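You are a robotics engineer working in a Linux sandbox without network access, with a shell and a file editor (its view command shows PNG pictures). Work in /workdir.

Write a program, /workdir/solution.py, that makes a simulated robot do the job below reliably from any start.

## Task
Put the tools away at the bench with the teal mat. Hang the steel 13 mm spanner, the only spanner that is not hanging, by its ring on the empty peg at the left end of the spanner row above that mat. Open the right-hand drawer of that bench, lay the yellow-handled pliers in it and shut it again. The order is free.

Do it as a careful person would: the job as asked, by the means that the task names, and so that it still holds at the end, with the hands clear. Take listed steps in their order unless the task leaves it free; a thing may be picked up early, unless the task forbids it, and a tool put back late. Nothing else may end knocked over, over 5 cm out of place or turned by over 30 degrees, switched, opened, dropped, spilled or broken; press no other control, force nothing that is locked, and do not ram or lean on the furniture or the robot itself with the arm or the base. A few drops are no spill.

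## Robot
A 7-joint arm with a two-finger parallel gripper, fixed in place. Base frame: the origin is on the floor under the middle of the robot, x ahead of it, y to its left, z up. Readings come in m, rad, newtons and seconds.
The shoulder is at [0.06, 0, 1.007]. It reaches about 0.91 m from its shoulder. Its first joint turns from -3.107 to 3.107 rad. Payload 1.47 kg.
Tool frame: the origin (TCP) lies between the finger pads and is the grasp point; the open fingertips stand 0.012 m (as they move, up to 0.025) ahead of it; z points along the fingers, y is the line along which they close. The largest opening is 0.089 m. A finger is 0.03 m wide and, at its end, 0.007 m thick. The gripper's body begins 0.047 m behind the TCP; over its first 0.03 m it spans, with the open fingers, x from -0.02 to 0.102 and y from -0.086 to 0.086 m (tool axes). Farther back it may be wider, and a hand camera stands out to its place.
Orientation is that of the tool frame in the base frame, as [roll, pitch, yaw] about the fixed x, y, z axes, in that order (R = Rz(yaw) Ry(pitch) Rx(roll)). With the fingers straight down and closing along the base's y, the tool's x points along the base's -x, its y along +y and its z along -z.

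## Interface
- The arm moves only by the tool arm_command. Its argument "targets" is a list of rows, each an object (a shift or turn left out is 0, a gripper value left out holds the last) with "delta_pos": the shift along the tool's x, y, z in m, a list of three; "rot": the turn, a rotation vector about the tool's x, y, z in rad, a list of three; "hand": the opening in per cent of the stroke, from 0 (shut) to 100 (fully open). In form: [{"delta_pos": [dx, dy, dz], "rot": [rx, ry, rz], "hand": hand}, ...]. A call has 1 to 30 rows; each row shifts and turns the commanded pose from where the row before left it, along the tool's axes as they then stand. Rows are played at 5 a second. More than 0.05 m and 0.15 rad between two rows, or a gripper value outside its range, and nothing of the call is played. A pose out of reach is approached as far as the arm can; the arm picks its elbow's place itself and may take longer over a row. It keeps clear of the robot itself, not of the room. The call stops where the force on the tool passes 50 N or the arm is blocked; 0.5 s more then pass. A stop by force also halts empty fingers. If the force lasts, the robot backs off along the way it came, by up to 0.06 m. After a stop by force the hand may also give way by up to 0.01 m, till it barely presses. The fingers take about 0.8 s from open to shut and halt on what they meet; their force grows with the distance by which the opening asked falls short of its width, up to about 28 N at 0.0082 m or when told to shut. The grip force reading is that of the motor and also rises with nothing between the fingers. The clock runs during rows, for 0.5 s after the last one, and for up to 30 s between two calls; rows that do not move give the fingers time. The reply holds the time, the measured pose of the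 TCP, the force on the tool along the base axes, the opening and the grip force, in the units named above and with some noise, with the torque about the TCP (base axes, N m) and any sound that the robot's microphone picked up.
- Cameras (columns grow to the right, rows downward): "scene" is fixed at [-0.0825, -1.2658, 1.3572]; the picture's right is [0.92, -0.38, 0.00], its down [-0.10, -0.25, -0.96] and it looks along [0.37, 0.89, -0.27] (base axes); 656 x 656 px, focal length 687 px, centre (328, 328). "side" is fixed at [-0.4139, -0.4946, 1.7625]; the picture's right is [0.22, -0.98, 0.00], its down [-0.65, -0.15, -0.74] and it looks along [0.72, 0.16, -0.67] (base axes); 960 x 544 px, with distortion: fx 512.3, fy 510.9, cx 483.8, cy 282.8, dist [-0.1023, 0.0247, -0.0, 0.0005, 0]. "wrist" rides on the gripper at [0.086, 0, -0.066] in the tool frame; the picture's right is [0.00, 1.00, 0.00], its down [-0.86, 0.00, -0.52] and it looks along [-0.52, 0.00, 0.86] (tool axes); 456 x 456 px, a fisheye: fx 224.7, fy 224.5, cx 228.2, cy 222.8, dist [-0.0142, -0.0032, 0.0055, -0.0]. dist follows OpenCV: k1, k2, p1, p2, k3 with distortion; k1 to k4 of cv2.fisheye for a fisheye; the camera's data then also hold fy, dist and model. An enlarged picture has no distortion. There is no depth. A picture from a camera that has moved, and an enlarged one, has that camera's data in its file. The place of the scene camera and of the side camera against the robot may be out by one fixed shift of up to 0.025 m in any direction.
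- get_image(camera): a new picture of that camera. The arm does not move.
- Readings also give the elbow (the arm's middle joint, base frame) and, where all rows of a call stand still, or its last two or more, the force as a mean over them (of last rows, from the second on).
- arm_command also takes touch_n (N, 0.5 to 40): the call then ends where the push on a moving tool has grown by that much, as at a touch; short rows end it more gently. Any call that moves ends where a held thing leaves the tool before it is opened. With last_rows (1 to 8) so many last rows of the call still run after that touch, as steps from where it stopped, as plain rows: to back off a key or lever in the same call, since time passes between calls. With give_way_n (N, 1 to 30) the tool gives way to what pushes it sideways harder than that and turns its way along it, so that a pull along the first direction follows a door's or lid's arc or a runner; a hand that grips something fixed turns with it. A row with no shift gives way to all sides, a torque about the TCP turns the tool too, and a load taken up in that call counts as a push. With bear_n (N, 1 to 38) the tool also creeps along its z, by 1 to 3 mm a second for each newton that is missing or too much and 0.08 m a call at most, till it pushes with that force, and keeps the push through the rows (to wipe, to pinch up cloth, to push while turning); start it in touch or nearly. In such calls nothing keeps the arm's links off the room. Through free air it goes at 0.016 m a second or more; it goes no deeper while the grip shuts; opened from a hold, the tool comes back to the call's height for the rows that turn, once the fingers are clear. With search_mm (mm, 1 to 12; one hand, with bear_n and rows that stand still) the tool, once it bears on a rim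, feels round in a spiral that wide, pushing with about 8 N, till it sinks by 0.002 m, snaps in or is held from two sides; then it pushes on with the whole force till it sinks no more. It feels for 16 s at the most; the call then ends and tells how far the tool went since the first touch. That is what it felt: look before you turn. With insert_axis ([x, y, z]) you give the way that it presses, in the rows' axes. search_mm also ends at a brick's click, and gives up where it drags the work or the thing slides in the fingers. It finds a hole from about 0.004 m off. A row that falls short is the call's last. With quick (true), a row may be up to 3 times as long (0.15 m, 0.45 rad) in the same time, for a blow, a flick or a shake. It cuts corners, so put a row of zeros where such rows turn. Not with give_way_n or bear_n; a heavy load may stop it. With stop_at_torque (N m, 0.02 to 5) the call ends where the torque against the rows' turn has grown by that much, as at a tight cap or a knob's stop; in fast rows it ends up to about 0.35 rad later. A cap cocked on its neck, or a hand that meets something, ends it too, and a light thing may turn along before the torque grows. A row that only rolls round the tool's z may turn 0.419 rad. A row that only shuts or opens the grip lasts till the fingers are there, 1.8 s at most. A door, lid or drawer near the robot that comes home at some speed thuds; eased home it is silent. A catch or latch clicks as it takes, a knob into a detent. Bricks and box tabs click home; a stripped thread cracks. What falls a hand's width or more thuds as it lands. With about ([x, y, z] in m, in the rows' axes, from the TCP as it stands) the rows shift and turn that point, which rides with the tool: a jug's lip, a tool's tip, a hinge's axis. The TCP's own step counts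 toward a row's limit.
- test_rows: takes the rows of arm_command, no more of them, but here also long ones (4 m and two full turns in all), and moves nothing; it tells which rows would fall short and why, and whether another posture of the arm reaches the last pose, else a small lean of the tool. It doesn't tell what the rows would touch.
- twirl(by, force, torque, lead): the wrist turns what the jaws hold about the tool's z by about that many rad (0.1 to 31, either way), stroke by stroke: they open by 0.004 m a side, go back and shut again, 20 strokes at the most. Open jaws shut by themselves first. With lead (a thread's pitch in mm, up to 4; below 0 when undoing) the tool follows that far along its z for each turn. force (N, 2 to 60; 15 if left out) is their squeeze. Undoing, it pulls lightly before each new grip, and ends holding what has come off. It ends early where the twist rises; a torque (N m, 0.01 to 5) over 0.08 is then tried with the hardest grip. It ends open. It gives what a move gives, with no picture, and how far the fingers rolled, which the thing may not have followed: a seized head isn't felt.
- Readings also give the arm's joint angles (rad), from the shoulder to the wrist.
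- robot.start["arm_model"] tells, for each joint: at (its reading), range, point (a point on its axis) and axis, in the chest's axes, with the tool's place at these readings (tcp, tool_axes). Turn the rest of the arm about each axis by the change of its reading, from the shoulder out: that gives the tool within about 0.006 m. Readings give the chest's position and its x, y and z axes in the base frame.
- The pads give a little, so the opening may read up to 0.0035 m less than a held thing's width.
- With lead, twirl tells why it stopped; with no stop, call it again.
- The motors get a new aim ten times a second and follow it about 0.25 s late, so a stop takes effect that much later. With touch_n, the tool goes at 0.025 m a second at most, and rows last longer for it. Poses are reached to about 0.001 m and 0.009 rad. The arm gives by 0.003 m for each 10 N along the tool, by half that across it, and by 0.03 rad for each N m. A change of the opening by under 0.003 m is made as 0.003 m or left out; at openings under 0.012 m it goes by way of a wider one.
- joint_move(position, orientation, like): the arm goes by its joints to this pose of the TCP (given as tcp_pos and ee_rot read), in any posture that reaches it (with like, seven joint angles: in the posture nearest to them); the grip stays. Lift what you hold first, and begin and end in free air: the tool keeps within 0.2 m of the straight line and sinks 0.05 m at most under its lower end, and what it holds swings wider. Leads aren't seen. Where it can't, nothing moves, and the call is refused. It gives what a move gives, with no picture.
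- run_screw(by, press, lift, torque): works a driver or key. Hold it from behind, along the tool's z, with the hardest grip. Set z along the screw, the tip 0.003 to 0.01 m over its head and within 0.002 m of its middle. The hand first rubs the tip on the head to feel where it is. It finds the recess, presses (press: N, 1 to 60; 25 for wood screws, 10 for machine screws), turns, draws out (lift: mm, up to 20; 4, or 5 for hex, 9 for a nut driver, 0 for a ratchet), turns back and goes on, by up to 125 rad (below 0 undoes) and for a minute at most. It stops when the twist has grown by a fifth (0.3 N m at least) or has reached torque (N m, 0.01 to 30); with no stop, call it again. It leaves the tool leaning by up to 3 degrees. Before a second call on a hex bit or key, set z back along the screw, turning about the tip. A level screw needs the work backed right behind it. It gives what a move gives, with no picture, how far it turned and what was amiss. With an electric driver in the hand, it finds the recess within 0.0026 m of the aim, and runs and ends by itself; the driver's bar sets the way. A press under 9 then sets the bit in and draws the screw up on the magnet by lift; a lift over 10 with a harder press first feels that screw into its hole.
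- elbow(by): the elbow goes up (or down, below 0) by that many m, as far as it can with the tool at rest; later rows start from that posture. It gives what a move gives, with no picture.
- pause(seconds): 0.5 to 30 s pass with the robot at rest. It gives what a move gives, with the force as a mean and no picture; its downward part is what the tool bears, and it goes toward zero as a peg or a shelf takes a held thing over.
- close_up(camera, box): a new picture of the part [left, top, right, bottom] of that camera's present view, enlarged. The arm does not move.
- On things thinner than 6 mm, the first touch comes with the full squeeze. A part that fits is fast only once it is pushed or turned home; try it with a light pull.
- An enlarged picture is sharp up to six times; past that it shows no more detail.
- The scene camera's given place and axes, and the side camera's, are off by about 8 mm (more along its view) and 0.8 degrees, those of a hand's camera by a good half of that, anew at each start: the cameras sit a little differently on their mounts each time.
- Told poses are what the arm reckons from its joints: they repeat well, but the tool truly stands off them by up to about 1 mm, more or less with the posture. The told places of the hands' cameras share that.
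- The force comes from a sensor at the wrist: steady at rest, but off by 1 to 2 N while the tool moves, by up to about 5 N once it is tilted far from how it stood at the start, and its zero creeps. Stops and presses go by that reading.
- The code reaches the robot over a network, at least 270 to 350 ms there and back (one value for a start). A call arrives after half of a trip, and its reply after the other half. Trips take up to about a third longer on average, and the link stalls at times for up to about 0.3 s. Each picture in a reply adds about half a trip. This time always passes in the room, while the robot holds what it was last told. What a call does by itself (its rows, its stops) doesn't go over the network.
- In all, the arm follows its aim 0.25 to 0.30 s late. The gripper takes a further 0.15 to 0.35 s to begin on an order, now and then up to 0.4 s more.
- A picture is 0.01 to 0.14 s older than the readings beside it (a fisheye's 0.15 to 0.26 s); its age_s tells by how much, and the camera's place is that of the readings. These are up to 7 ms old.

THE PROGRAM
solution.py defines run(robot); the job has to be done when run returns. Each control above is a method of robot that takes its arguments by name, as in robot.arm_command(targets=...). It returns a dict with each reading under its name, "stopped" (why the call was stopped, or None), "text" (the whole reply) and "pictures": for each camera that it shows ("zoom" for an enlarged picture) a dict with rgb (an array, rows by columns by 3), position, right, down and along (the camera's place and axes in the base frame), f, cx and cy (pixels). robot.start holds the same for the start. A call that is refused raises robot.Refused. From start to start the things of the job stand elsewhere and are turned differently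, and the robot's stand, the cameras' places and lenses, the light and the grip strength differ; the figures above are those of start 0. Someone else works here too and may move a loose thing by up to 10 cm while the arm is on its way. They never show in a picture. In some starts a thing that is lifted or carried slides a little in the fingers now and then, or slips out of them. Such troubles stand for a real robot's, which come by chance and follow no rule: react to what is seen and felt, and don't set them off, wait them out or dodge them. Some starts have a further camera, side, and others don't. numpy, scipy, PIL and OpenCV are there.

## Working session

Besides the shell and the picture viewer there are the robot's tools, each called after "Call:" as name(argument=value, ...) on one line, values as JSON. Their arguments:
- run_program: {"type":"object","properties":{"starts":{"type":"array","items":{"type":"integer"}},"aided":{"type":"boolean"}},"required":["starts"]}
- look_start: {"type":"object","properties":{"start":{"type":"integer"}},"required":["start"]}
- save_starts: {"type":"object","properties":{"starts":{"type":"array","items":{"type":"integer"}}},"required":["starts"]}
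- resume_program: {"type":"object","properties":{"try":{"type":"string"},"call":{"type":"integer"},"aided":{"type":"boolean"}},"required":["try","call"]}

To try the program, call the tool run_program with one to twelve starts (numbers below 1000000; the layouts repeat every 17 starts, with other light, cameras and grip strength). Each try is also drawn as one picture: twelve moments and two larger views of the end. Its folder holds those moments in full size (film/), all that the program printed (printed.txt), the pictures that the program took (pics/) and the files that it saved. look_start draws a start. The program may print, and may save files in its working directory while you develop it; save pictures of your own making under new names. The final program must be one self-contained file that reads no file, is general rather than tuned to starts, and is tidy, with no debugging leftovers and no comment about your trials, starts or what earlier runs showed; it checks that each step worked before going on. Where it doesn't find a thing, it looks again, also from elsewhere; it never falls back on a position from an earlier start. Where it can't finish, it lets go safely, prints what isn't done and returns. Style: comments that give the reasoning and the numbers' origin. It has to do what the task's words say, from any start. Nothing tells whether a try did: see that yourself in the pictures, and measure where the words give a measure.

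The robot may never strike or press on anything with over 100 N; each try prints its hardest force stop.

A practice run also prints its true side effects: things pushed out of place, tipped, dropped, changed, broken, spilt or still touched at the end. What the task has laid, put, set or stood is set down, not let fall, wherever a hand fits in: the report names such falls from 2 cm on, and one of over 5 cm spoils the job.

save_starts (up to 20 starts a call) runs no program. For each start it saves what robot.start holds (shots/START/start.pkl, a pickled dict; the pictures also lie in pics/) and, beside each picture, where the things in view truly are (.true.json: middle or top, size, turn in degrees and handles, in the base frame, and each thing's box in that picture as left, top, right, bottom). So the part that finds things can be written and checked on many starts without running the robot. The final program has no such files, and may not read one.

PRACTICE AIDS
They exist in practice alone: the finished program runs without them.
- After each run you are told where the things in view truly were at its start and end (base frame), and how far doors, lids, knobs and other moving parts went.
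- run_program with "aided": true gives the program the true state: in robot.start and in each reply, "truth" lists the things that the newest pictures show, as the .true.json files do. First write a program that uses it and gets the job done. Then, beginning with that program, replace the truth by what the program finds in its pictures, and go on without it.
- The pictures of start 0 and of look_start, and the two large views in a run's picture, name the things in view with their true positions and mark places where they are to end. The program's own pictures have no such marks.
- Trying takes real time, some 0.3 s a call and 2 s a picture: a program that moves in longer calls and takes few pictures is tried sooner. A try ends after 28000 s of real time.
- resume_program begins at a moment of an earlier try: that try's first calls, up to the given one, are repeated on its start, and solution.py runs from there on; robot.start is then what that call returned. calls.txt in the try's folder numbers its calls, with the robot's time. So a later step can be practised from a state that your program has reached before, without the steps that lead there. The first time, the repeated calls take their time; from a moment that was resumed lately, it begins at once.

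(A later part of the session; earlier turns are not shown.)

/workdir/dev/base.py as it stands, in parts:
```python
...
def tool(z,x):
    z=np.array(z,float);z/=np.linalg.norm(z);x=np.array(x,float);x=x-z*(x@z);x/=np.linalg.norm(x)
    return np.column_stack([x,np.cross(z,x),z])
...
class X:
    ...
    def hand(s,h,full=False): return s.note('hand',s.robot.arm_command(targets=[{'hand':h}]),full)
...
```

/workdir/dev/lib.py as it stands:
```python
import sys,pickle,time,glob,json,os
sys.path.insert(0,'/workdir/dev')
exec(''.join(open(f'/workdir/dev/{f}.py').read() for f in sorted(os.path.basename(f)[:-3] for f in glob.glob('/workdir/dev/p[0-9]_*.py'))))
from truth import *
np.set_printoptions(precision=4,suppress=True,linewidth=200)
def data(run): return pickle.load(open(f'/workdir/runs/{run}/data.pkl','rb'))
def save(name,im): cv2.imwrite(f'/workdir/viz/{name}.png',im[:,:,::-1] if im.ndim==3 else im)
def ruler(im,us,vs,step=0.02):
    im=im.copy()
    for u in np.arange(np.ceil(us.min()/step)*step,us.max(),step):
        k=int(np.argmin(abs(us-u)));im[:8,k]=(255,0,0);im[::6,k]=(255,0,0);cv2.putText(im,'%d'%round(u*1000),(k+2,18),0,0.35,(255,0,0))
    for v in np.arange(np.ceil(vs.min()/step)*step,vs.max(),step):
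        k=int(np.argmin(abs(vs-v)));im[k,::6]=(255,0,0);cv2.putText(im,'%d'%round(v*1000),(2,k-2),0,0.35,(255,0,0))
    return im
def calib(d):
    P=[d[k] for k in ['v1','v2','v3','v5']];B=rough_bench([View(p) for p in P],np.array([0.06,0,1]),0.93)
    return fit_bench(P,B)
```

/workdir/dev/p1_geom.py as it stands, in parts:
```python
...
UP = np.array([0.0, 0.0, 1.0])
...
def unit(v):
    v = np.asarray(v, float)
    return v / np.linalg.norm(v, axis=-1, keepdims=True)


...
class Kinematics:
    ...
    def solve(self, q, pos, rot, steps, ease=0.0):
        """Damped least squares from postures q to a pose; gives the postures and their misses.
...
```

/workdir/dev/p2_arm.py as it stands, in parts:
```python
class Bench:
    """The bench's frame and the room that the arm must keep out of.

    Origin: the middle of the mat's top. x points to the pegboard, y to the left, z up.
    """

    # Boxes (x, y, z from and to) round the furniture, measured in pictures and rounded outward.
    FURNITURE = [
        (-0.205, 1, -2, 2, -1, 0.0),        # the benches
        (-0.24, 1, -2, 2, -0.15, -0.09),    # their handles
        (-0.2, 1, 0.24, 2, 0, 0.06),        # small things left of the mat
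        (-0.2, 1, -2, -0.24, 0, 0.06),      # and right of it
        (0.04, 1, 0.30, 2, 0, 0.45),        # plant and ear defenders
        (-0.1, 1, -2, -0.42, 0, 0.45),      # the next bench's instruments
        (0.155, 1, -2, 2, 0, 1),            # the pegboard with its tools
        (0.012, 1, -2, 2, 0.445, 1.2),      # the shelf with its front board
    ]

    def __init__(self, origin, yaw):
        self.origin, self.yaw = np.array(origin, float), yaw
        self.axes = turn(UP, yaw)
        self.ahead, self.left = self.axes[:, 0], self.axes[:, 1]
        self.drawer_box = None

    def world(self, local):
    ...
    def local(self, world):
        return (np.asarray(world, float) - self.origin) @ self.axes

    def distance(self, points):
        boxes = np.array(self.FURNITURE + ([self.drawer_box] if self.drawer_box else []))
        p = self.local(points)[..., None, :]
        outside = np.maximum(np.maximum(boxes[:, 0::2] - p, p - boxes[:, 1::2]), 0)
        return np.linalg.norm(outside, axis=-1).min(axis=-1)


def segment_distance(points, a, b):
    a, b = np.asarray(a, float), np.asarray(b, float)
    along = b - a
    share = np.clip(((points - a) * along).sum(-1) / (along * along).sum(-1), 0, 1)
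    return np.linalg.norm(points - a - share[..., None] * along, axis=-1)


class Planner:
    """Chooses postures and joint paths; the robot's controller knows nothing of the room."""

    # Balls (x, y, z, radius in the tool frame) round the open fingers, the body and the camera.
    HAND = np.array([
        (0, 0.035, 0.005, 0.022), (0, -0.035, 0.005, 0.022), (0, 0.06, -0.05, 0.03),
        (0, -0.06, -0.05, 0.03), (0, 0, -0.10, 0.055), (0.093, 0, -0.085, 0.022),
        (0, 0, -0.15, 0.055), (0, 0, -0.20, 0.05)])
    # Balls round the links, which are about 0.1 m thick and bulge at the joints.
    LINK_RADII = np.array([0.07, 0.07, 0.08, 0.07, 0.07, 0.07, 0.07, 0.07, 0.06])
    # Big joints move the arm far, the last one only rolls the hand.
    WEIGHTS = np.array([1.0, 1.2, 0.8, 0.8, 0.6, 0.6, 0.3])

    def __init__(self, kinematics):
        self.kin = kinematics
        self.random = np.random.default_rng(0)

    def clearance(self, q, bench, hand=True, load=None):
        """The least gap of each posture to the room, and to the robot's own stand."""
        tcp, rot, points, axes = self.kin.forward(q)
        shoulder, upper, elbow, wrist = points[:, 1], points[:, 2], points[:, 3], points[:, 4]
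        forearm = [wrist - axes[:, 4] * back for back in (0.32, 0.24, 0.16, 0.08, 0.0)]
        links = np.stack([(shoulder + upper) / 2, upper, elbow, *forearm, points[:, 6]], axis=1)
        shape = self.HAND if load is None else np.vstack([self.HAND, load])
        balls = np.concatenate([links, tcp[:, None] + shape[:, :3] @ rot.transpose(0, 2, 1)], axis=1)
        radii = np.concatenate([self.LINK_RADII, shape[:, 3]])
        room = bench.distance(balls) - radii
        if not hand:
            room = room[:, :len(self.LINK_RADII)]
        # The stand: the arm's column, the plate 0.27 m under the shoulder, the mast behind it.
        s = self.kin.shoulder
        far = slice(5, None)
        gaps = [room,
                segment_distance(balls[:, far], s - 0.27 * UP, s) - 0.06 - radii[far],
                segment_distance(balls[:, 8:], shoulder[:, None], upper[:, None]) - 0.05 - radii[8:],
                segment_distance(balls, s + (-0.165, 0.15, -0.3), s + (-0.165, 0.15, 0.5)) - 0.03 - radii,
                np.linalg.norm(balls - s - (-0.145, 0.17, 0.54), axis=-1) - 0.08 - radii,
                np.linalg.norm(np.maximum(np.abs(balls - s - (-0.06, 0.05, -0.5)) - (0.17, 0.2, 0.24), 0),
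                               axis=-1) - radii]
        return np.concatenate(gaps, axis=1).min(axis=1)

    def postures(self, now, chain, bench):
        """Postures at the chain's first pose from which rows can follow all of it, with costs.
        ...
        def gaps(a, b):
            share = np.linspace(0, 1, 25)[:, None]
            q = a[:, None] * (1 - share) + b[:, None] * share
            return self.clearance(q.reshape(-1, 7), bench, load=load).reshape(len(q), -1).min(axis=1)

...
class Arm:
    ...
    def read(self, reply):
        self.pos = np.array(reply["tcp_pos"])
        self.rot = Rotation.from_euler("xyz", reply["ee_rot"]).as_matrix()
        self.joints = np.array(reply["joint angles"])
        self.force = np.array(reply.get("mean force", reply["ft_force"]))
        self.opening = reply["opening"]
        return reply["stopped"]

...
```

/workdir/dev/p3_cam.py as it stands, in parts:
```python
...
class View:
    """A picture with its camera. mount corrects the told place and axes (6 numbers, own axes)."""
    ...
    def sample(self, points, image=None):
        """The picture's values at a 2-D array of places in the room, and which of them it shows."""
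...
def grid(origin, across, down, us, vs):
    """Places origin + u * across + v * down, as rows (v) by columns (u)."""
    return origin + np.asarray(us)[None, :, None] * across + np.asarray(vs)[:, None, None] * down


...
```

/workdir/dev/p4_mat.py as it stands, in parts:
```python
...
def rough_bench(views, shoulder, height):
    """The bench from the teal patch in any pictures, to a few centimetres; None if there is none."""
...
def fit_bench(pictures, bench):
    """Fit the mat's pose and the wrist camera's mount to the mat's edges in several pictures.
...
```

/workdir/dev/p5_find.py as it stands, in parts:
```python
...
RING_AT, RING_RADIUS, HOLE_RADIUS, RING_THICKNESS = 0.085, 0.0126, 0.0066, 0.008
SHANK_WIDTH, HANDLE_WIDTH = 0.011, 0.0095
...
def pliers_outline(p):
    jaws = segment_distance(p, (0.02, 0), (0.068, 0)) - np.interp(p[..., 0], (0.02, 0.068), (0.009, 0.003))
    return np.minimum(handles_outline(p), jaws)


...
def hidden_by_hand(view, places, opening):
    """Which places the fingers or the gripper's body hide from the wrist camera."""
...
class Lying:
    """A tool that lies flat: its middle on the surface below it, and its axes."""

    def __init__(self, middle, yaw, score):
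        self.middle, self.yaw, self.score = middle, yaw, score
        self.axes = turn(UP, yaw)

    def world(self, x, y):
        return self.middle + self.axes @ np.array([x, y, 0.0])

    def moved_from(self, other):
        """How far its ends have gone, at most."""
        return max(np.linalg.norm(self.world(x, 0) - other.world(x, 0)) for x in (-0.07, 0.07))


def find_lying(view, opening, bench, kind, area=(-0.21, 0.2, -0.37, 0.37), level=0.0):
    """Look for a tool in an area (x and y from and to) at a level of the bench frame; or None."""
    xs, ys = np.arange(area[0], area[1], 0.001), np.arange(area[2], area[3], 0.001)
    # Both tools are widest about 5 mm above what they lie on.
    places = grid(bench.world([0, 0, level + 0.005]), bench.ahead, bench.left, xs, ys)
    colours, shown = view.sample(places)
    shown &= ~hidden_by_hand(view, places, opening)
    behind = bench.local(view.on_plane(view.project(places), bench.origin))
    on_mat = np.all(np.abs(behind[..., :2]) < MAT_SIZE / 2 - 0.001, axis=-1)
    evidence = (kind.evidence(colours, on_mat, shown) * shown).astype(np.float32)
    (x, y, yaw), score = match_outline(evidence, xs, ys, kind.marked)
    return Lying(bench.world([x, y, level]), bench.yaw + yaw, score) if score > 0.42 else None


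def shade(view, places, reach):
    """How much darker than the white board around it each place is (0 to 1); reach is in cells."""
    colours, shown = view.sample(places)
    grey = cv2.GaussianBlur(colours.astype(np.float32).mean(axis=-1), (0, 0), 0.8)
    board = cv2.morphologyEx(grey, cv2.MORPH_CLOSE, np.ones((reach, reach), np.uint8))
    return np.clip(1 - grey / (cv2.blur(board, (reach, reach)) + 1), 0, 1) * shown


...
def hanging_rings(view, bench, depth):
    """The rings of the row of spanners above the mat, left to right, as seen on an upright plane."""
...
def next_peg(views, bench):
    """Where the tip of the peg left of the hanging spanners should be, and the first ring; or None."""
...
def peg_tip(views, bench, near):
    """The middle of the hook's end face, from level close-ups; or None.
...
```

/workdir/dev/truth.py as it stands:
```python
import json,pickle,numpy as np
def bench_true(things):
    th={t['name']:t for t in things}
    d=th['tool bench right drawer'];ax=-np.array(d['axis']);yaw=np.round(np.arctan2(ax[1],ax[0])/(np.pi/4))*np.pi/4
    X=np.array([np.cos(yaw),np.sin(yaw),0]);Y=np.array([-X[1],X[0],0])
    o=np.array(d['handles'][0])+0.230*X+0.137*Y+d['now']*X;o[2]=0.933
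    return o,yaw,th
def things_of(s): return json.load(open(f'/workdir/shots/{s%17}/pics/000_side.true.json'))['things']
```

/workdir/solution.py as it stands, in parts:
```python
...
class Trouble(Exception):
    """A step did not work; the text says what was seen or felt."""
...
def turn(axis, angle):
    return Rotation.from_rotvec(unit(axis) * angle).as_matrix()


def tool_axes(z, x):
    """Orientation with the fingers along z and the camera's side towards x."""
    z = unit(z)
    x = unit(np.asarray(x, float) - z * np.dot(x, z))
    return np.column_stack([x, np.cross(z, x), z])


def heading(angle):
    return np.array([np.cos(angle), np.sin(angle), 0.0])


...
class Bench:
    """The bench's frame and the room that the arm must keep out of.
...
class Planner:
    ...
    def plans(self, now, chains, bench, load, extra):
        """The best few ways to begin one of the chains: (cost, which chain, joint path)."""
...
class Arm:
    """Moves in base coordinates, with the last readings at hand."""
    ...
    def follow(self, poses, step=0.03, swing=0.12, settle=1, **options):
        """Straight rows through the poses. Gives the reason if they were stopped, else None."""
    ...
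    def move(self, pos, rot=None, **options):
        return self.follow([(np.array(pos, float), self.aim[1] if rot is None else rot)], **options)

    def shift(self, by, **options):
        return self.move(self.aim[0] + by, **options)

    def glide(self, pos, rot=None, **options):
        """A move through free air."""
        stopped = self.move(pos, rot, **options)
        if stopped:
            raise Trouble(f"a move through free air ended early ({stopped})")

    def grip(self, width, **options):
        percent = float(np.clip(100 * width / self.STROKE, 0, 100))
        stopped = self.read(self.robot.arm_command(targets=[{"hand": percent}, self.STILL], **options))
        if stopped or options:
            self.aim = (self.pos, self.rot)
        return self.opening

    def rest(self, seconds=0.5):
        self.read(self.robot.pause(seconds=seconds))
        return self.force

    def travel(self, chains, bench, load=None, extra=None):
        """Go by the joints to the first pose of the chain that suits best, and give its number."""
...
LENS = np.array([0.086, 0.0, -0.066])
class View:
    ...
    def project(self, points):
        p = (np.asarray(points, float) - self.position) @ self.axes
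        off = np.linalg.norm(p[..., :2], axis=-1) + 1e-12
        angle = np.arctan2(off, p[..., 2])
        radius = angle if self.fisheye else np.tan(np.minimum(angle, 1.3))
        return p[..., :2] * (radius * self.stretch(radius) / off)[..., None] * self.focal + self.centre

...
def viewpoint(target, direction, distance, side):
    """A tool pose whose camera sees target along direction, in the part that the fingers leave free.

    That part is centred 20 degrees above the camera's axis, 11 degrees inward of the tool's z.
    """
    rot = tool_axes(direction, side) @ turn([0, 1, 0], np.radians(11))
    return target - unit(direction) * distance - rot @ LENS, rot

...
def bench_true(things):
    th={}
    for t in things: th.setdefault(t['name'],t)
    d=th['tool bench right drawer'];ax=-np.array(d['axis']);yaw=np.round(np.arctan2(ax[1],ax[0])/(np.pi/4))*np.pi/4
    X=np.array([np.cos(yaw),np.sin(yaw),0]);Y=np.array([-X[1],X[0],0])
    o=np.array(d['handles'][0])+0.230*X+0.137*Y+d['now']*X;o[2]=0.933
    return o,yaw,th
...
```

View /workdir/viz/a.png

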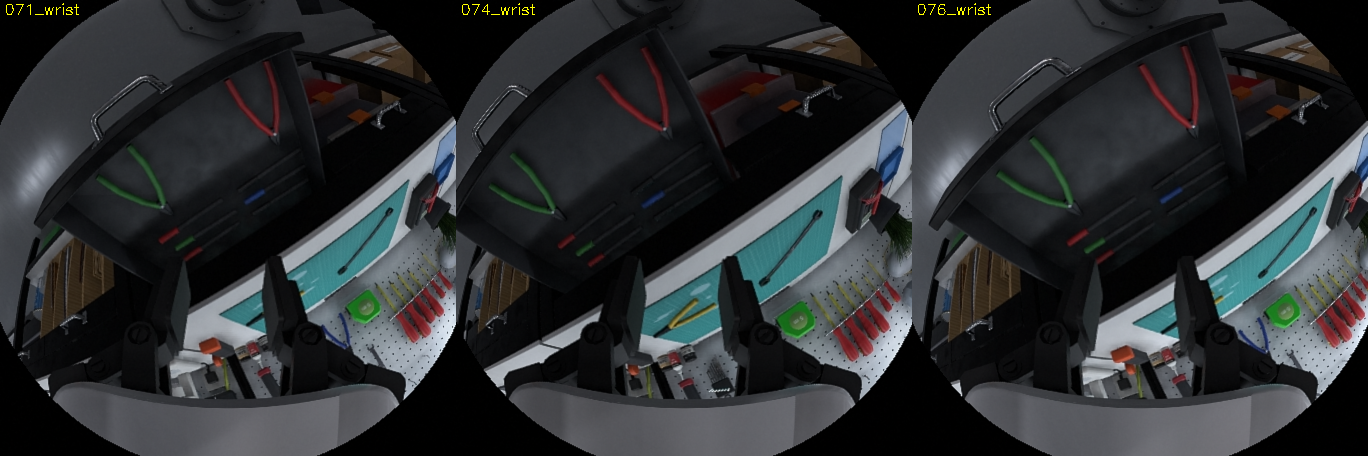

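```bash
cd /workdir/dev; python3 - <<'E'
s=open('p2_arm.py').read()
s=s.replace("""        (-0.24, 1, -2, 2, -0.15, -0.09),    # their handles
""","""        (-0.238, 1, -2, 2, -0.13, -0.114),  # their handles
""")
s=s.replace("        self.drawer_box = None\n","        self.drawer = None\n")
a=s.index("    def distance(self, points):");b=s.index("def segment_distance")
s=s[:a]+'''    def distance(self, points):
        """How far the points are from the furniture; negative inside it."""
        boxes = np.array(self.FURNITURE + (self.drawer.boxes() if self.drawer else []))
        p = self.local(points)[..., None, :]
        outside = np.maximum(boxes[:, 0::2] - p, p - boxes[:, 1::2])
        return (np.linalg.norm(np.maximum(outside, 0), axis=-1) + np.minimum(outside.max(axis=-1), 0)).min(axis=-1)

    def shelter(self, points):
        """How far the points are within the area where a falling thing would be caught."""
        x, y, _ = np.moveaxis(self.local(points), -1, 0)
        within = np.minimum(x - self.FURNITURE[0][0], 0.33 - np.abs(y))
        if self.drawer:
            front, _, right, left = self.drawer.area()
            within = np.maximum(within, np.minimum.reduce([x - front, y - right, left - y]))
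        return within


class Drawer:
    """The drawer, by its handle's middle in the bench frame. Its sizes were measured in pictures."""

    STANDOFF, BAR = 0.028, 0.011    # the handle's bar: its distance from the front, its thickness

    def __init__(self, handle):
        self.home, self.pulled = np.array(handle, float), 0.0
        self.floor = self.home[2] - 0.024

    def handle(self):
        return self.home - (self.pulled, 0, 0)

    def area(self):
        """The part of the floor that is out from under the bench: x and y from and to."""
        x, y, _ = self.handle()
        return x + 0.05, self.home[0] + self.STANDOFF, y - 0.159, y + 0.193

    def boxes(self):
        front, back, right, left = self.area()
        (x, y, z), low, rim = self.handle(), self.floor - 0.01, self.floor + 0.068
        return [(x + self.STANDOFF, front, right - 0.025, left + 0.025, low, rim),
                (front, back, right - 0.015, right, low, rim), (front, back, left, left + 0.015, low, rim),
                (front, back, right, left, low, self.floor),
                (x - 0.007, front, y - 0.06, y + 0.06, z - 0.007, z + 0.007)]


'''+s[b:]
s=s.replace("""        (0, -0.06, -0.05, 0.03), (0, 0, -0.10, 0.055), (0.093, 0, -0.085, 0.022),
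        (0, 0, -0.15, 0.055), (0, 0, -0.20, 0.05)])""","""        (0, -0.06, -0.05, 0.03), (0, 0, -0.10, 0.055), (0.093, 0, -0.085, 0.022),
        (0.085, 0, -0.066, 0.019), (0, 0, -0.15, 0.055), (0, 0, -0.20, 0.05)])""")
s=s.replace("""        return np.concatenate(gaps, axis=1).min(axis=1)

""","""        if load is not None:
            gaps.append(bench.shelter(balls[:, -len(load):].mean(axis=1, keepdims=True)))
        return np.concatenate(gaps, axis=1).min(axis=1)

    def body_gap(self, pos, rot, bench):
        \"\"\"The least gap between the room and the hand behind its fingers.\"\"\"
        return (bench.distance(pos + self.HAND[2:, :3] @ rot.T) - self.HAND[2:, 3]).min()

    def reachable(self, now, poses):
        \"\"\"Which of the poses the arm reaches with 12 mm to spare, so that it is never quite stretched.\"\"\"
        tries = 4
        pos, rot = (np.repeat(np.array(part), tries, axis=0) for part in zip(*poses))
        seeds = np.clip(now + self.random.normal(0, 0.5, (len(pos), 7)), self.kin.low, self.kin.high)
        seeds[:, 6] = np.resize(np.linspace(-2.2, 2.2, tries), len(pos))
        _, miss = self.kin.solve(seeds, pos + 0.012 * unit(pos - self.kin.shoulder), rot, 50)
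        return miss.reshape(-1, tries).min(axis=1) < 5e-4

""")
open('p2_arm.py','w').write(s)

s=open('p5_find.py').read()
s=s.replace("if score > 0.42 else None","if score > 0.52 else None")
s+='''

def find_handle(views, bench, xs):
    """The middle of the right-hand drawer's handle in the bench frame, within the depths xs; or None.

    It is a light bar, 0.11 m long, before two light plates on the black front. Only at the
    right depth do views from different heights agree on where these are.
    """
    ys, zs = np.arange(-0.33, 0.08, 0.001), np.arange(-0.22, -0.05, 0.001)
    y, z = np.abs(np.meshgrid(np.arange(-75, 76) * 0.001, np.arange(-35, 36) * 0.001))

    def kernel(inside, around):
        return (inside / inside.sum() - around / around.sum()).astype(np.float32)

    bar = kernel((y < 0.04) & (z < 0.0045), (y < 0.035) & (z > 0.0065) & (z < 0.012))
    to_plate = np.maximum(np.abs(y - 0.05) - 0.009, z - 0.0165)
    plates = kernel(to_plate < -0.001, (to_plate > 0.001) & (to_plate < 0.008))

    def light(view, x):
        colours, shown = view.sample(grid(bench.world([x, 0, 0]), bench.left, UP, ys, zs))
        grey = colours.astype(np.float32).mean(axis=-1)
        black = np.percentile(grey[shown], 25) if shown.any() else 0
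        return (np.clip((grey - black - 8) / 25, 0, 1) * shown).astype(np.float32)

    best = (0.0, None)
    for x in xs:
        scores = [np.maximum(cv2.filter2D(light(view, x + behind), -1, shape), 0)
                  for view in views for behind, shape in ((0, bar), (Drawer.STANDOFF, plates))]
        agreed = np.prod(scores, axis=0) ** (1 / len(scores))
        if agreed.max() > best[0]:
            row, column = np.unravel_index(agreed.argmax(), agreed.shape)
            best = agreed.max(), np.array([x, ys[column], zs[row]])
    print("handle", best)
    return best[1] if best[0] > 0.3 else None
'''
open('p5_find.py','w').write(s)
E
cat > t13.py <<'E'
from lib import *
d=data('005_start3');B,m=calib(d);o,yaw,th=d['truth'];t=time.time()
h=find_handle([View(d[k],m) for k in('d0','d1')],B,np.arange(-0.26,-0.2,0.001));print(time.time()-t,(B.world(h)-th['tool bench right drawer']['handles'][0])@B.axes)
E
python3 t13.py
```

```text
handle (np.float32(0.7613612), array([-0.229, -0.138, -0.122]))
2.9179036617279053 [ 0.0003 -0.0018 -0.0007]
```

```bash
cd /workdir/dev; cat >> p5_find.py <<'E'


def held_ring(view, pinch, ring, sideways):
    """The middle and the axis of the held spanner's ring, dark before the board; or None.

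    ring is where it should be. The pads keep the shank square to sideways and running through
    the pinch, so that the ring's middle also gives its axis.
    """
    def axis_at(middle):
        return unit(np.cross(middle - pinch, sideways))

    cell = 0.00025
    span = np.arange(-0.04, 0.04, cell)
    up = unit(ring - pinch)
    places = grid(ring, sideways, up, span, span)
    dark = np.clip((shade(view, places, 121) - 0.1) / 0.3, 0, 1).astype(np.float32)
    radius = np.hypot(*np.meshgrid(*[np.arange(-90, 91) * cell] * 2))
    best = (0.0,)
    for scale in np.arange(0.8, 1.3, 0.05):
        inner, outer = 0.95 * scale * HOLE_RADIUS, 1.05 * scale * RING_RADIUS
        wall, hole = (radius > inner) & (radius < outer), radius < 0.9 * inner
        around = (radius > outer) & (radius < outer + 0.004)
        kernel = wall / wall.sum() - 0.5 * hole / hole.sum() - 0.5 * around / around.sum()
        scores = cv2.filter2D(dark, -1, kernel.astype(np.float32))
        if scores.max() > best[0]:
            best = scores.max(), scale, places[np.unravel_index(scores.argmax(), scores.shape)]
    if best[0] < 0.4:
        return None
    _, scale, seen = best

    # Spokes from the hole outward, all round but along the shank, meet the wall's two edges.
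    steps = np.arange(0.5 * HOLE_RADIUS, 1.4 * RING_RADIUS, 0.0001) * scale
    angles = np.radians(np.arange(-135, 136, 5))[:, None, None]
    spokes = seen + steps[None, :, None] * (np.cos(angles) * up + np.sin(angles) * sideways)
    grey = view.sample(spokes)[0].astype(np.float32).mean(axis=-1)
    slope = np.gradient(cv2.GaussianBlur(np.log(grey + 20), (9, 1), 1.5), axis=1)
    inside = steps < scale * (HOLE_RADIUS + RING_RADIUS) / 2
    rows = np.arange(len(spokes))
    inner = unit(spokes[rows, np.argmin(slope * inside, axis=1)] - view.position)
    outer = unit(spokes[rows, np.argmax(slope * ~inside, axis=1)] - view.position)

    def misses(middle):
        axis = axis_at(middle)

        def radii(rays):
            faces = [(np.dot(middle - view.position, axis) + side * RING_THICKNESS / 2) / (rays @ axis)
                     for side in (-1, 1)]
            return [np.linalg.norm(np.cross(view.position + rays * reach[:, None] - middle, axis), axis=1)
                    for reach in faces]

        # Seen askew, both faces narrow the hole and widen the outline.
        return np.concatenate([np.maximum(*radii(inner)) - HOLE_RADIUS,
                               np.minimum(*radii(outer)) - RING_RADIUS]) / 0.0002

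    fit = least_squares(misses, view.position + (seen - view.position) / scale, loss="cauchy", x_scale=0.001)
    print("ring", best[:2], np.median(np.abs(fit.fun)), np.median(fit.fun.reshape(2, -1), axis=1))
    return (fit.x, axis_at(fit.x)) if np.median(np.abs(fit.fun)) < 2 else None


def free_places(view, opening, bench):
    """Places for the pliers on the drawer's floor: for each heading the freest, with its cost."""
    drawer = bench.drawer
    front, back, right, left = drawer.area()
    cell = 0.002
    xs, ys = np.arange(front, back, cell), np.arange(right, left, cell)
    places = grid(bench.world([0, 0, drawer.floor + 0.004]), bench.ahead, bench.left, xs, ys)
    colours, shown = view.sample(places)
    shown &= ~hidden_by_hand(view, places, opening)
    # Things differ from the plain floor around them, in colour or in brightness.
    floor = cv2.medianBlur(colours, 25).astype(np.float32)
    change = np.abs(cv2.GaussianBlur(colours.astype(np.float32), (0, 0), 1) - floor).max(axis=-1)
    clutter = np.clip(change / (floor.mean(axis=-1) + 10) / 0.2 - 0.5, 0, 1)
    clutter = np.where(shown, clutter, 0.3).astype(np.float32)
    span = np.arange(-50, 51) * cell
    square = np.stack(np.meshgrid(span, span), axis=-1)
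    found = []
    for yaw in np.radians([0, 20, -20, 180, 160, 200]):
        distance = pliers_outline(square @ turn(UP, yaw)[:2, :2])
        # The fingers need 20 mm beside a handle; more room than that is better still.
        weights = np.clip(1 - distance / 0.035, 0, 1) ** 2
        cost = cv2.filter2D(clutter, -1, (weights / weights.sum()).astype(np.float32))
        walls = cv2.filter2D(np.ones_like(clutter), -1, (distance < 0.012).astype(np.float32),
                             borderType=cv2.BORDER_CONSTANT)
        cost[walls < (distance < 0.012).sum() - 0.5] = 1
        cost += 0.1 * np.hypot(*np.meshgrid(xs - front - 0.09, ys - ys.mean())).astype(np.float32)
        row, column = np.unravel_index(cost.argmin(), cost.shape)
        found.append((Lying(bench.world([xs[column], ys[row], drawer.floor]), bench.yaw + yaw), cost.min()))
    return [(place, cost) for place, cost in found if cost < 0.1]
E
python3 - <<'E'
s=open('/workdir/dev/p5_find.py').read()
s=s.replace("def __init__(self, middle, yaw, score):","def __init__(self, middle, yaw, score=1.0):")
open('/workdir/dev/p5_find.py','w').write(s)
E
cat > p6_grasp.py <<'E'


# The fingers, as the robot's description gives them, at openings under 0.03 m.
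FINGER_REACH, FINGER_WIDTH, FINGER_THICKNESS = 0.025, 0.03, 0.007


class Spanner:
    name, width = "spanner", SHANK_WIDTH
    evidence, marked = staticmethod(steel_evidence), staticmethod(spanner_outline)
    balls = [(x, 0) for x in np.linspace(-0.09, 0.09, 7)]
    # A hold is (x, y, heading of the camera's side). With the ring 0.1 m out on that side, the
    # camera looks through it. A hand that leaned the other way would meet the shelf at the peg.
    holds = [(RING_AT - 0.1, 0, 0)]
    leans, rolls = (0, 7, 14), (0, -3, 3)


class Pliers:
    name, width = "pliers", HANDLE_WIDTH
    evidence, marked = staticmethod(yellow_evidence), staticmethod(handles_outline)
    balls = [(0.065, 0), (0.04, 0), (0.015, 0), (0.03, 0), (-0.055, 0.03), (-0.055, -0.03)]
    # The straight part of either handle, splayed by 17 degrees, with room for a finger inside it.
    holds = [(-0.024, side * 0.021, end - side * 17) for side in (-1, 1) for end in (0, 180)]
    # Over 12 degrees of roll, the higher finger would miss the handle's middle.
    leans, rolls = (0, 8, 16, 23, 30), (0, -4, 4, -8, 8, -12, 12)


class Grasp:
    """A pose with the fingertips down on the surface, astride a part of a lying tool.

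    To reach far, the hand leans along the part or rolls across it (degrees).
    """

    GAP = 0.024     # the opening on the way down: 7 mm of play on each side of the part

    def __init__(self, kind, lying, hold, lean, roll):
        self.kind, self.choice = kind, (hold, lean, roll)
        x, y, side = hold
        self.rot = (tool_axes(-UP, heading(lying.yaw + np.radians(side)))
                    @ turn([1, 0, 0], np.radians(roll)) @ turn([0, 1, 0], np.radians(lean)))
        rise = self.rot[2]
        height = (-rise[2] * FINGER_REACH + abs(rise[0]) * FINGER_WIDTH / 2
                  + abs(rise[1]) * (self.GAP / 2 + FINGER_THICKNESS))
        # The pads pinch the part 4 mm above the surface; leaning, they do so with their low corner.
        along = -0.01 * np.clip(lean / 20, -1, 1)
        self.pinch = np.array([along, 0, (0.004 - height - rise[0] * along) / rise[2]])
        self.pos = lying.world(x, y) + 0.004 * UP - self.rot @ self.pinch
        # The tool's pose in the hand.
        self.middle, self.axes = self.rot.T @ (lying.middle - self.pos), self.rot.T @ lying.axes
        self.cost = (abs(lean) / 15) ** 1.5 + (abs(roll) / 5) ** 2

    def load(self):
        return np.array([[*(self.middle + self.axes @ (x, y, 0.005)), 0.013] for x, y in self.kind.balls])

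    def laying(self, place):
        """The hand's pose when the tool lies at that place."""
        rot = place.axes @ self.axes.T
        return place.middle - rot @ self.middle, rot


def way_down(pos, rot):
    """From a height at which the camera sees the whole tool, to just over it, to the surface."""
    over = pos + 0.018 * UP
    return [(over - 0.07 * rot[:, 2], rot), (over, rot), (pos - 0.004 * UP, rot)]
E
cat > p7_job.py <<'E'


class Job:
    def __init__(self, robot):
        self.robot, self.arm = robot, Arm(robot)
        self.bench = self.mount = self.held = None

    # Looking.

    def look(self):
        return View(self.robot.get_image(camera="wrist")["pictures"]["wrist"], self.mount)

    def close_up(self, view, place, half):
        """An enlarged picture round a place; view is a wrist picture from the present pose."""
        column, row = np.clip(view.project(place), half, len(view.rgb) - half).astype(int).tolist()
        reply = self.robot.close_up(camera="wrist", box=[column - half, row - half, column + half, row + half])
        return View(reply["pictures"]["zoom"], self.mount)

    def look_at(self, target, direction, distance, sides):
        """Target, direction and the sides for the camera to be on are in the bench frame."""
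        axes, target = self.bench.axes, self.bench.world(target)
        self.arm.travel([[viewpoint(target, axes @ direction, distance, axes @ side)] for side in sides], self.bench)
        return self.look()

    def survey(self):
        """Find the bench, then measure it and the wrist camera's mount."""
        arm, shoulder = self.arm, self.arm.kin.shoulder
        pictures = self.robot.start["pictures"]
        for camera in ("wrist", "side", "scene"):
            if camera in pictures and not self.bench:
                self.bench = rough_bench([View(pictures[camera])], shoulder, USUAL_BENCH_HEIGHT)
        if not self.bench:
            raise Trouble("the teal mat was not found")
        for distance in (0.33, 0.36, 0.30):
            view = self.look_at((0, 0, 0), (0.9, 0, -1), 0.4, [(1, 0, 0), (-1, 0, 0)])
            self.bench = rough_bench([view], shoulder, self.bench.origin[2]) or self.bench
            views = [view] + [self.look_at((0, 0, 0), direction, distance, sides) for direction, sides in (
                ((0.7, 0, -1), [(-1, 0, 0)]), ((0.45, -0.5, -1), [(0, 1, 0), (0, -1, 0)]),
                ((0.35, 0.45, -1), [(1, 0, 0)]))]
            fit = fit_bench([view.picture for view in views], self.bench)
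            if fit:
                self.bench, self.mount = fit
                return
        raise Trouble("the mat's edges could not be measured")

    def facing_board(self, lens):
        """The level pose that has the camera at that place of the bench frame."""
        rot = tool_axes(self.bench.ahead, UP)
        return self.bench.world(lens) - rot @ LENS, rot

    def find_peg(self):
        arm, bench = self.arm, self.bench
        for back, height in ((-0.08, 0.33), (-0.05, 0.36), (-0.11, 0.30)):
            poses = [self.facing_board((back, y, height)) for y in (-0.07, 0.05)]
            arm.travel([poses], bench)
            views = [self.look()]
            arm.glide(*poses[1])
            views.append(self.look())
            near = next_peg(views, bench)
            if near is None:
                continue
            # Three close-ups from 0.125 m, level with the tip.
            poses = [self.facing_board(bench.local(near) + (-0.125, y, 0)) for y in (0.06, 0, -0.05)]
            arm.travel([poses], bench)
            views = []
            for pose in poses:
                arm.glide(*pose)
                views.append(self.close_up(self.look(), near, 35))
            arm.shift(bench.axes @ (-0.1, 0, -0.06))
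            tip = peg_tip(views, bench, near)
            if tip is not None:
                return tip
        raise Trouble("the empty peg was not found")

    def find_tool(self, kind):
        for target, direction in (((0, 0, 0), (0.4, 0, -1)), ((0, 0.15, 0), (0.5, 0, -1)),
                                  ((0, -0.15, 0), (0.5, 0, -1))):
            view = self.look_at(target, direction, 0.27, [(1, 0, 0), (0, 1, 0), (0, -1, 0)])
            lying = find_lying(view, self.arm.opening, self.bench, kind)
            if lying:
                return lying
        raise Trouble(f"the {kind.name} was not found")

    # Taking and laying.

    def touch_down(self, pos, push):
        """Lower the hand to a little under pos till it is pushed back; gives its height over pos."""
        self.arm.rest()
        self.arm.move(pos - 0.008 * UP, step=0.0015, touch_n=push)
        return self.arm.pos[2] - pos[2]

    def holding(self):
        return self.held is not None and abs(self.arm.opening - self.held.kind.width) < 0.004

    def grasps(self, kind, lying):
        grasps = [Grasp(kind, lying, hold, lean, roll)
                  for hold in kind.holds for lean in kind.leans for roll in kind.rolls]
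        reached = self.arm.planner.reachable(self.arm.joints, [(grasp.pos, grasp.rot) for grasp in grasps])
        grasps = [grasp for grasp, good in zip(grasps, reached)
                  if good and self.arm.planner.body_gap(grasp.pos, grasp.rot, self.bench) > 0.005]
        return sorted(grasps, key=lambda grasp: grasp.cost)[:6]

    def pick_up(self, kind):
        arm, bench = self.arm, self.bench
        lying = None
        for _ in range(8):
            arm.grip(arm.STROKE)
            lying = lying or self.find_tool(kind)
            grasps = self.grasps(kind, lying)
            if not grasps:
                raise Trouble(f"the {kind.name} is out of reach")
            grasp = grasps[arm.travel([way_down(g.pos, g.rot) for g in grasps], bench, extra=[g.cost for g in grasps])]
            print(kind.name, "grasp", grasp.choice)
            # Someone may have moved it meanwhile; from here it is also seen best.
            planned, lying = lying, find_lying(self.look(), arm.opening, bench, kind)
            print("seen", lying and (bench.local(lying.middle), np.degrees(lying.yaw - bench.yaw), lying.score, lying.moved_from(planned)))
            if not lying or lying.moved_from(planned) > 0.008:
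                continue
            grasp = Grasp(kind, lying, *grasp.choice)
            lying = None
            high, over, _ = way_down(grasp.pos, grasp.rot)
            arm.grip(Grasp.GAP)
            if not arm.follow([high, over, (grasp.pos + 0.007 * UP, grasp.rot)], step=0.02, touch_n=6):
                miss = self.touch_down(grasp.pos, 3)
                print("touched", miss)
                # A higher stop means that a finger stands on the tool.
                if abs(miss) < 0.003:
                    arm.shift(0.0012 * UP)
                    arm.grip(0)
                    print("gripped", arm.opening, arm.force)
                    self.held = grasp
                    if self.holding():
                        arm.shift(0.03 * UP, step=0.008)
                        arm.rest()
                        print("lifted", arm.opening, arm.force)
                        if self.holding():
                            arm.glide(*high)
                            return
            self.held = None
            arm.grip(Grasp.GAP)
            arm.follow([(arm.pos + 0.02 * UP, arm.rot), high])
        raise Trouble(f"the {kind.name} could not be picked up")

    def lay_down(self, places, costs):
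        arm, bench, grasp = self.arm, self.bench, self.held
        poses = [grasp.laying(place) for place in places]
        fitting = [k for k, pose in enumerate(poses) if arm.planner.body_gap(*pose, bench) > 0.008]
        if not fitting:
            raise Trouble(f"the hand has no room to lay the {grasp.kind.name} down")
        # It comes straight down from 50 mm over the bench, which is also over the drawer's rim.
        chains = [[(pos + (bench.origin[2] + 0.05 - places[k].middle[2]) * UP, rot), (pos, rot)]
                  for k, (pos, rot) in ((k, poses[k]) for k in fitting)]
        high, (pos, rot) = chains[arm.travel(chains, bench, grasp.load(), [costs[k] for k in fitting])]
        arm.glide(pos + 0.025 * UP, step=0.02, touch_n=10)
        # 8 N turn a tool that has tilted in the fingers flat again.
        miss = self.touch_down(pos, 8)
        print("laid", miss, arm.force, arm.opening)
        if not self.holding():
            raise Trouble(f"the {grasp.kind.name} slipped out")
        arm.grip(Grasp.GAP)
        self.held = None
        arm.glide(arm.aim[0] + 0.02 * UP, step=0.008)
        arm.glide(*high)

    # The spanner.

    def hang_spanner(self, tip):
        arm, bench, grasp = self.arm, self.bench, self.held
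        ring = grasp.middle + grasp.axes @ (RING_AT, 0, RING_THICKNESS / 2)
        axis = -grasp.axes[:, 2]

        def pose(ahead, up, tilt):
            """The hand's pose for the ring's middle there from the tip, its axis tilted down."""
            through = turn(bench.left, np.radians(tilt)) @ bench.ahead
            rot = tool_axes(through, UP) @ tool_axes(axis, [1, 0, 0]).T
            return tip + ahead * bench.ahead + up * UP - rot @ ring, rot

        # The hook's end slopes down by 48 degrees, 8 mm in and 9 mm down, to its level shank.
        # Tilted by 20 degrees, the 8 mm thick ring has 2 mm of play all along that way.
        before = [(-0.06, -0.04, 20), (-0.022, 0.0, 20)]
        thread = [(-0.009, 0.0025, 20), (-0.002, 0.0, 20), (0.0085, -0.0078, 20), (0.028, -0.0087, 0)]
        away = pose(-0.03, -0.014, 0)
        arm.travel([[pose(*point) for point in before + thread] + [away]], bench, grasp.load())
        for point in before:
            arm.glide(*pose(*point))
            view = self.close_up(self.look(), arm.pos + arm.rot @ ring, 55)
            seen = held_ring(view, arm.pos + arm.rot @ grasp.pinch, arm.pos + arm.rot @ ring, arm.rot[:, 1])
            self.data.setdefault("rings", []).append((view.picture, self.mount, arm.pos, arm.rot, grasp.pinch, ring))
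            if seen is None:
                raise Trouble("the spanner's ring was not seen in the hand")
            print("ring moved", arm.rot.T @ (seen[0] - arm.pos) - ring, arm.rot.T @ seen[1])
            ring, axis = arm.rot.T @ (seen[0] - arm.pos), arm.rot.T @ seen[1]
        arm.glide(*pose(*thread[0]), step=0.01)
        print("f0", arm.rest())
        for point in thread[1:]:
            stopped = arm.move(*pose(*point), step=0.002, swing=0.04, touch_n=5)
            print("thread", stopped, arm.rest(), (arm.pos - pose(*point)[0]) @ bench.axes)
            self.close_up(self.look(), tip, 55)
            if stopped:
                raise Trouble("the ring met the peg")
        level = arm.pos[2]
        stopped = arm.shift(-0.012 * UP, step=0.001, touch_n=2.5)
        print("lowered", stopped, level - arm.pos[2], arm.rest())
        if not stopped:
            raise Trouble("the peg did not take the spanner's weight")
        arm.grip(Grasp.GAP + 0.004)
        self.held = None
        arm.shift(-0.06 * bench.ahead, step=0.012)
        arm.glide(*self.facing_board((-0.08, 0.0, 0.33)))
        arm.grip(arm.STROKE)
        rings = hanging_rings(self.look(), bench, bench.local(tip)[0] + 0.028)
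        print("rings", bench.local(rings))

    # The drawer.

    def find_drawer(self):
        views = [self.look_at((-0.2, -0.11, -0.11), (np.cos(slope), 0, -np.sin(slope)), 0.22,
                              [(0, 0, 1), (0, 1, 0), (0, -1, 0)]) for slope in (0.75, 0.3)]
        handle = find_handle(views, self.bench, np.arange(-0.25, -0.21, 0.001))
        if handle is None:
            raise Trouble("the drawer's handle was not found")
        self.bench.drawer = Drawer(handle)

    def take_handle(self, then_by):
        """Grip the handle in a posture in which it can then be moved that far inward."""
        arm, bench = self.arm, self.bench
        handle = bench.world(bench.drawer.handle())
        chains = []
        for slope in np.radians([38, 30, 45]):
            for side in (-1, 1):
                rot = tool_axes(bench.axes @ (np.cos(slope), 0, -np.sin(slope)), side * bench.left)
                # Any deeper, and the upper finger would touch the drawer's front.
                pos, back = handle - 0.012 * rot[:, 2], -0.055 * rot[:, 2]
                end = pos + then_by * bench.ahead
                chains.append([(place, rot) for place in (pos + back, pos, end, end + back)])
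        arm.grip(0.027)
        chain = chains[arm.travel(chains, bench, extra=[0, 0, 0.5, 0.5, 0.5, 0.5])]
        stopped = arm.move(*chain[1], step=0.01, touch_n=5)
        arm.grip(0, give_way_n=3)
        print("handle", stopped, arm.opening, arm.force, (arm.pos - chain[1][0]) @ bench.axes, arm.joints)
        if abs(arm.opening - Drawer.BAR) > 0.003:
            raise Trouble("the fingers missed the handle")

    def leave_handle(self):
        self.arm.grip(0.027)
        self.arm.shift(-0.055 * self.arm.rot[:, 2], step=0.015)

    def open_drawer(self):
        arm, bench = self.arm, self.bench
        by = 0.225 - bench.drawer.pulled
        self.take_handle(-by)
        start = arm.pos
        stopped = arm.shift(-by * bench.ahead, step=0.01)
        print("pulled", stopped, arm.opening, arm.force)
        bench.drawer.pulled += np.dot(start - arm.pos, bench.ahead)
        self.leave_handle()

    def look_in_drawer(self):
        front, back, right, left = self.bench.drawer.area()
        self.arm.grip(self.arm.STROKE)
        return self.look_at((front + 0.1, (right + left) / 2, self.bench.drawer.floor), (0.2, 0, -1), 0.27,
                            [(1, 0, 0), (-1, 0, 0), (0, 1, 0), (0, -1, 0)])

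    def shut_drawer(self):
        arm, bench = self.arm, self.bench
        by = bench.drawer.pulled
        self.take_handle(by)
        start = arm.pos
        arm.shift((by - 0.012) * bench.ahead, step=0.01)
        print("pushed", arm.force)
        stopped = arm.shift(0.02 * bench.ahead, step=0.0015, touch_n=12)
        bench.drawer.pulled += np.dot(start - arm.pos, bench.ahead)
        print("shut", stopped, arm.force, bench.drawer.pulled)
        self.leave_handle()


def run(robot):
    import pickle
    np.set_printoptions(precision=4, suppress=True, linewidth=200, legacy="1.25")
    job = Job(robot)
    job.data = {}
    try:
        job.survey()
        job.data["bench"] = job.bench.origin, job.bench.yaw, job.mount
        tip = job.find_peg()
        print("tip", job.bench.local(tip))
        job.pick_up(Spanner)
        job.hang_spanner(tip)
        job.find_drawer()
        job.open_drawer()
        view = job.look_in_drawer()
        job.data["drawer"] = view.picture, job.bench.drawer.home, job.bench.drawer.pulled
        places = free_places(view, job.arm.opening, job.bench)
        print([(job.bench.local(p.middle), np.degrees(p.yaw - job.bench.yaw), c) for p, c in places])
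        job.pick_up(Pliers)
        job.lay_down([p for p, _ in places], [20 * c for _, c in places])
        view = job.look_in_drawer()
        seen = find_lying(view, job.arm.opening, job.bench, Pliers, job.bench.drawer.area(), job.bench.drawer.floor)
        print("in drawer", seen and (job.bench.local(seen.middle), seen.score))
        job.shut_drawer()
    finally:
        pickle.dump(job.data, open("data.pkl", "wb"))
E
cat > build.sh <<'E'
cd /workdir; cat dev/p[0-9]_*.py > solution.py; python3 -c "import ast;ast.parse(open('/workdir/solution.py').read())"; wc -l solution.py
E
sh build.sh
cat > t14.py <<'E'
from lib import *
for s in range(17):
    st=pickle.load(open(f'/workdir/shots/{s}/start.pkl','rb'))
    class R: start=st
    job=Job(R)
    try: things=things_of(s)
    except Exception as e: things=json.load(open(f'/workdir/shots/{s}/pics/000_scene.true.json'))['things']
    o,yaw,th=bench_true(things);B=job.bench=Bench(o,yaw);out='%2d'%s;t=time.time()
    for K in(Spanner,Pliers):
        c=np.array(th[K.name]['centre']);c[2]=0.933;L=Lying(c,np.radians(th[K.name]['yaw']))
        G=job.grasps(K,L);P=job.arm.planner.plans(job.arm.joints,[way_down(g.pos,g.rot) for g in G],B,None,[g.cost for g in G])
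        out+=' | %d %s'%(len(G),[(round(c,1),G[w].choice[1:]) for c,w,p in P[:2]])
    print(out,round(time.time()-t,1))
E
python3 t14.py
```

```text
1292 solution.py
 0 | 6 [(np.float64(1.3), (0, 0)), (np.float64(1.3), (0, 0))] | 6 [(np.float64(2.4), (8, -4)), (np.float64(2.4), (8, -4))] 0.9
 1 | 6 [(np.float64(1.3), (0, 0)), (np.float64(1.3), (0, 0))] | 6 [] 0.8
 2 | 6 [(np.float64(2.1), (0, 0)), (np.float64(2.1), (0, 0))] | 6 [(np.float64(3.2), (16, 0)), (np.float64(3.3), (16, 0))] 0.9
 3 | 6 [(np.float64(1.4), (0, 0)), (np.float64(1.5), (0, 0))] | 6 [(np.float64(1.7), (0, 0)), (np.float64(1.7), (0, 0))] 0.9
 4 | 6 [(np.float64(1.7), (0, 0)), (np.float64(1.8), (0, 0))] | 6 [(np.float64(2.5), (0, 4)), (np.float64(2.5), (0, 4))] 0.8
 5 | 0 [] | 6 [(np.float64(4.1), (23, 0)), (np.float64(4.1), (23, 0))] 0.5
 6 | 6 [(np.float64(2.4), (0, 0)), (np.float64(2.8), (0, 0))] | 6 [(np.float64(3.1), (16, 0)), (np.float64(3.1), (16, 0))] 0.8
 7 | 6 [(np.float64(1.6), (0, 0)), (np.float64(1.6), (0, 0))] | 6 [(np.float64(2.7), (8, 0)), (np.float64(2.7), (8, 0))] 0.9
 8 | 6 [(np.float64(1.5), (0, 0)), (np.float64(1.5), (0, 0))] | 6 [(np.float64(4.2), (23, 4)), (np.float64(4.3), (23, 4))] 0.9
 9 | 6 [(np.float64(1.2), (0, 0)), (np.float64(1.3), (0, 0))] | 6 [(np.float64(4.4), (8, -8)), (np.float64(4.4), (8, -8))] 0.8
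10 | 6 [(np.float64(1.8), (0, 0)), (np.float64(2.2), (0, 0))] | 6 [(np.float64(3.9), (23, 0)), (np.float64(3.9), (23, 0))] 0.9
11 | 6 [(np.float64(2.2), (0, 0)), (np.float64(2.2), (0, 0))] | 6 [(np.float64(3.5), (16, 0)), (np.float64(3.6), (16, 0))] 0.8
12 | 4 [(np.float64(3.9), (0, 0)), (np.float64(4.4), (0, 3))] | 6 [(np.float64(1.6), (0, 0)), (np.float64(1.7), (0, 0))] 0.7
13 | 6 [(np.float64(1.6), (0, 0)), (np.float64(1.6), (0, 0))] | 6 [(np.float64(1.3), (0, 0)), (np.float64(1.3), (0, 0))] 0.8
14 | 6 [(np.float64(1.4), (0, 0)), (np.float64(1.6), (0, 0))] | 6 [(np.float64(3.3), (16, 0)), (np.float64(3.4), (16, 0))] 0.9
15 | 6 [(np.float64(1.9), (0, 0)), (np.float64(1.9), (0, 0))] | 6 [(np.float64(3.0), (8, 0)), (np.float64(3.0), (8, 0))] 0.9
16 | 6 [(np.float64(2.1), (0, 0)), (np.float64(2.1), (0, 0))] | 6 [(np.float64(2.3), (8, 0)), (np.float64(2.4), (8, 0))] 0.8
```

```bash
cd /workdir/dev; python3 - <<'E'
s=open('p6_grasp.py').read()
s=s.replace("camera looks through it. A hand that leaned the other way would meet the shelf at the peg.","camera looks through it. A hand that leaned more would come too near the shelf at the peg.")
s=s.replace("leans, rolls = (0, 7, 14), (0, -3, 3)","leans, rolls = (0, 5, -5, 10, -10, 15, -15), (0, -3, 3)")
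open('p6_grasp.py','w').write(s)
E
cat > t15.py <<'E'
from lib import *
s=1
st=pickle.load(open(f'/workdir/shots/{s}/start.pkl','rb'))
class R: start=st
job=Job(R);things=things_of(s)
o,yaw,th=bench_true(things);B=job.bench=Bench(o,yaw);K=Pliers
c=np.array(th[K.name]['centre']);c[2]=0.933;L=Lying(c,np.radians(th[K.name]['yaw']))
G=job.grasps(K,L);pl=job.arm.planner
for g in G:
    q,c=pl.postures(job.arm.joints,way_down(g.pos,g.rot),B);print(g.choice,len(q),q[c.argmin()] if len(q) else None, pl.clearance(q[c.argmin()][None],B) if len(q) else None)
    seeds=np.clip(job.arm.joints+pl.random.normal(0,.5,(30,7)),pl.kin.low,pl.kin.high)
    for p in way_down(g.pos,g.rot): print('   ',pl.kin.solve(seeds,*p,60)[1].min())
E
python3 t15.py
```

```text
((-0.024, -0.021, 17), 0, 4) 0 None None
    0.011629002372494805
    1.2120526699803976e-16
    1.5373631693704712e-16
((-0.024, -0.021, 197), 0, -4) 0 None None
    0.011591993804726959
    1.3649461014193085e-16
    1.3350590881721238e-16
((-0.024, -0.021, 17), 8, 4) 0 None None
    0.01647435509383404
    1.7875607793927168e-16
    1.332065526557513e-16
((-0.024, -0.021, 197), 8, -4) 0 None None
    0.0114271958719231
    6.13290925969266e-17
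    7.469005081839989e-17
((-0.024, -0.021, 17), 16, 4) 0 None None
    0.018103272281368057
    1.2157010864143053e-16
    1.8410484620340794e-16
((-0.024, -0.021, 197), 16, -4) 0 None None
    0.01198213890624655
    1.2588905382024457e-16
    1.3237441023802232e-16
```

```bash
cd /workdir/dev; python3 - <<'E'
s=open('p6_grasp.py').read()
a=s.index("def way_down")
s=s[:a].rstrip()+'''

    def way_down(self, shoulder):
        """From a height at which the camera sees the whole tool, to just over it, to the surface.

        The arm reaches less far at that height, so the way begins nearer to the shoulder.
        """
        over = self.pos + 0.018 * UP
        high = over - 0.07 * self.rot[:, 2] + 0.04 * unit((shoulder - over) * (1, 1, 0))
        return [(place, self.rot) for place in (high, over, self.pos - 0.004 * UP)]
'''
open('p6_grasp.py','w').write(s)
s=open('p7_job.py').read()
s=s.replace("[way_down(g.pos, g.rot) for g in grasps]","[g.way_down(arm.kin.shoulder) for g in grasps]").replace("way_down(grasp.pos, grasp.rot)","grasp.way_down(arm.kin.shoulder)")
open('p7_job.py','w').write(s)
E
sed -i 's/way_down(g.pos,g.rot)/g.way_down(job.arm.kin.shoulder)/; s/round(c,1)/round(float(c),1)/' t14.py; python3 t14.py; sh build.sh
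```

```text
 0 | 6 [(1.4, (0, 0)), (1.4, (0, 0))] | 6 [(1.7, (8, 0)), (1.8, (8, 0))] 1.0
 1 | 6 [(1.3, (0, 0)), (1.4, (0, 0))] | 6 [(2.1, (0, -4)), (2.2, (0, -4))] 0.9
 2 | 6 [(1.9, (0, 0)), (1.9, (0, 0))] | 6 [(2.7, (8, 0)), (2.7, (8, 0))] 0.9
 3 | 6 [(1.2, (0, 0)), (1.3, (0, 0))] | 6 [(1.4, (0, 0)), (1.5, (0, 0))] 1.0
 4 | 6 [(1.7, (0, 0)), (1.8, (0, 0))] | 6 [(1.9, (0, 0)), (1.9, (0, 0))] 0.9
 5 | 6 [(2.2, (-5, 0)), (2.4, (-5, 0))] | 6 [(3.8, (23, 0)), (3.9, (23, 0))] 1.0
 6 | 6 [(2.1, (0, 0)), (2.4, (0, 0))] | 6 [(2.7, (8, 0)), (2.7, (8, 0))] 0.9
 7 | 6 [(1.4, (0, 0)), (1.5, (0, 0))] | 6 [(2.3, (8, 0)), (2.4, (8, 0))] 1.0
 8 | 6 [(1.5, (0, 0)), (1.5, (0, 0))] | 6 [(4.1, (23, 4)), (4.2, (23, 4))] 1.0
 9 | 6 [(1.3, (0, 0)), (1.3, (0, 0))] | 6 [(3.2, (16, -4)), (3.3, (16, -4))] 0.9
10 | 6 [(1.8, (-5, 0)), (2.0, (0, -3))] | 6 [(3.7, (23, 0)), (3.8, (23, 0))] 1.0
11 | 6 [(1.9, (0, 0)), (2.0, (0, 0))] | 6 [(3.2, (16, 0)), (3.3, (16, 0))] 0.9
12 | 6 [(3.1, (-5, 0)), (3.5, (-5, 0))] | 6 [(1.4, (0, 0)), (1.4, (0, 0))] 0.9
13 | 6 [(1.7, (0, 0)), (1.7, (0, 0))] | 6 [(1.3, (0, 0)), (1.3, (0, 0))] 0.9
14 | 6 [(1.2, (0, 0)), (1.3, (0, 0))] | 6 [(2.8, (8, 0)), (2.8, (8, 0))] 1.0
15 | 6 [(1.7, (0, 0)), (1.7, (0, 0))] | 6 [(2.5, (8, 0)), (2.5, (8, 0))] 1.1
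16 | 6 [(1.9, (0, 0)), (2.0, (0, 0))] | 6 [(1.8, (0, 0)), (1.9, (0, 0))] 1.0
1295 solution.py
```

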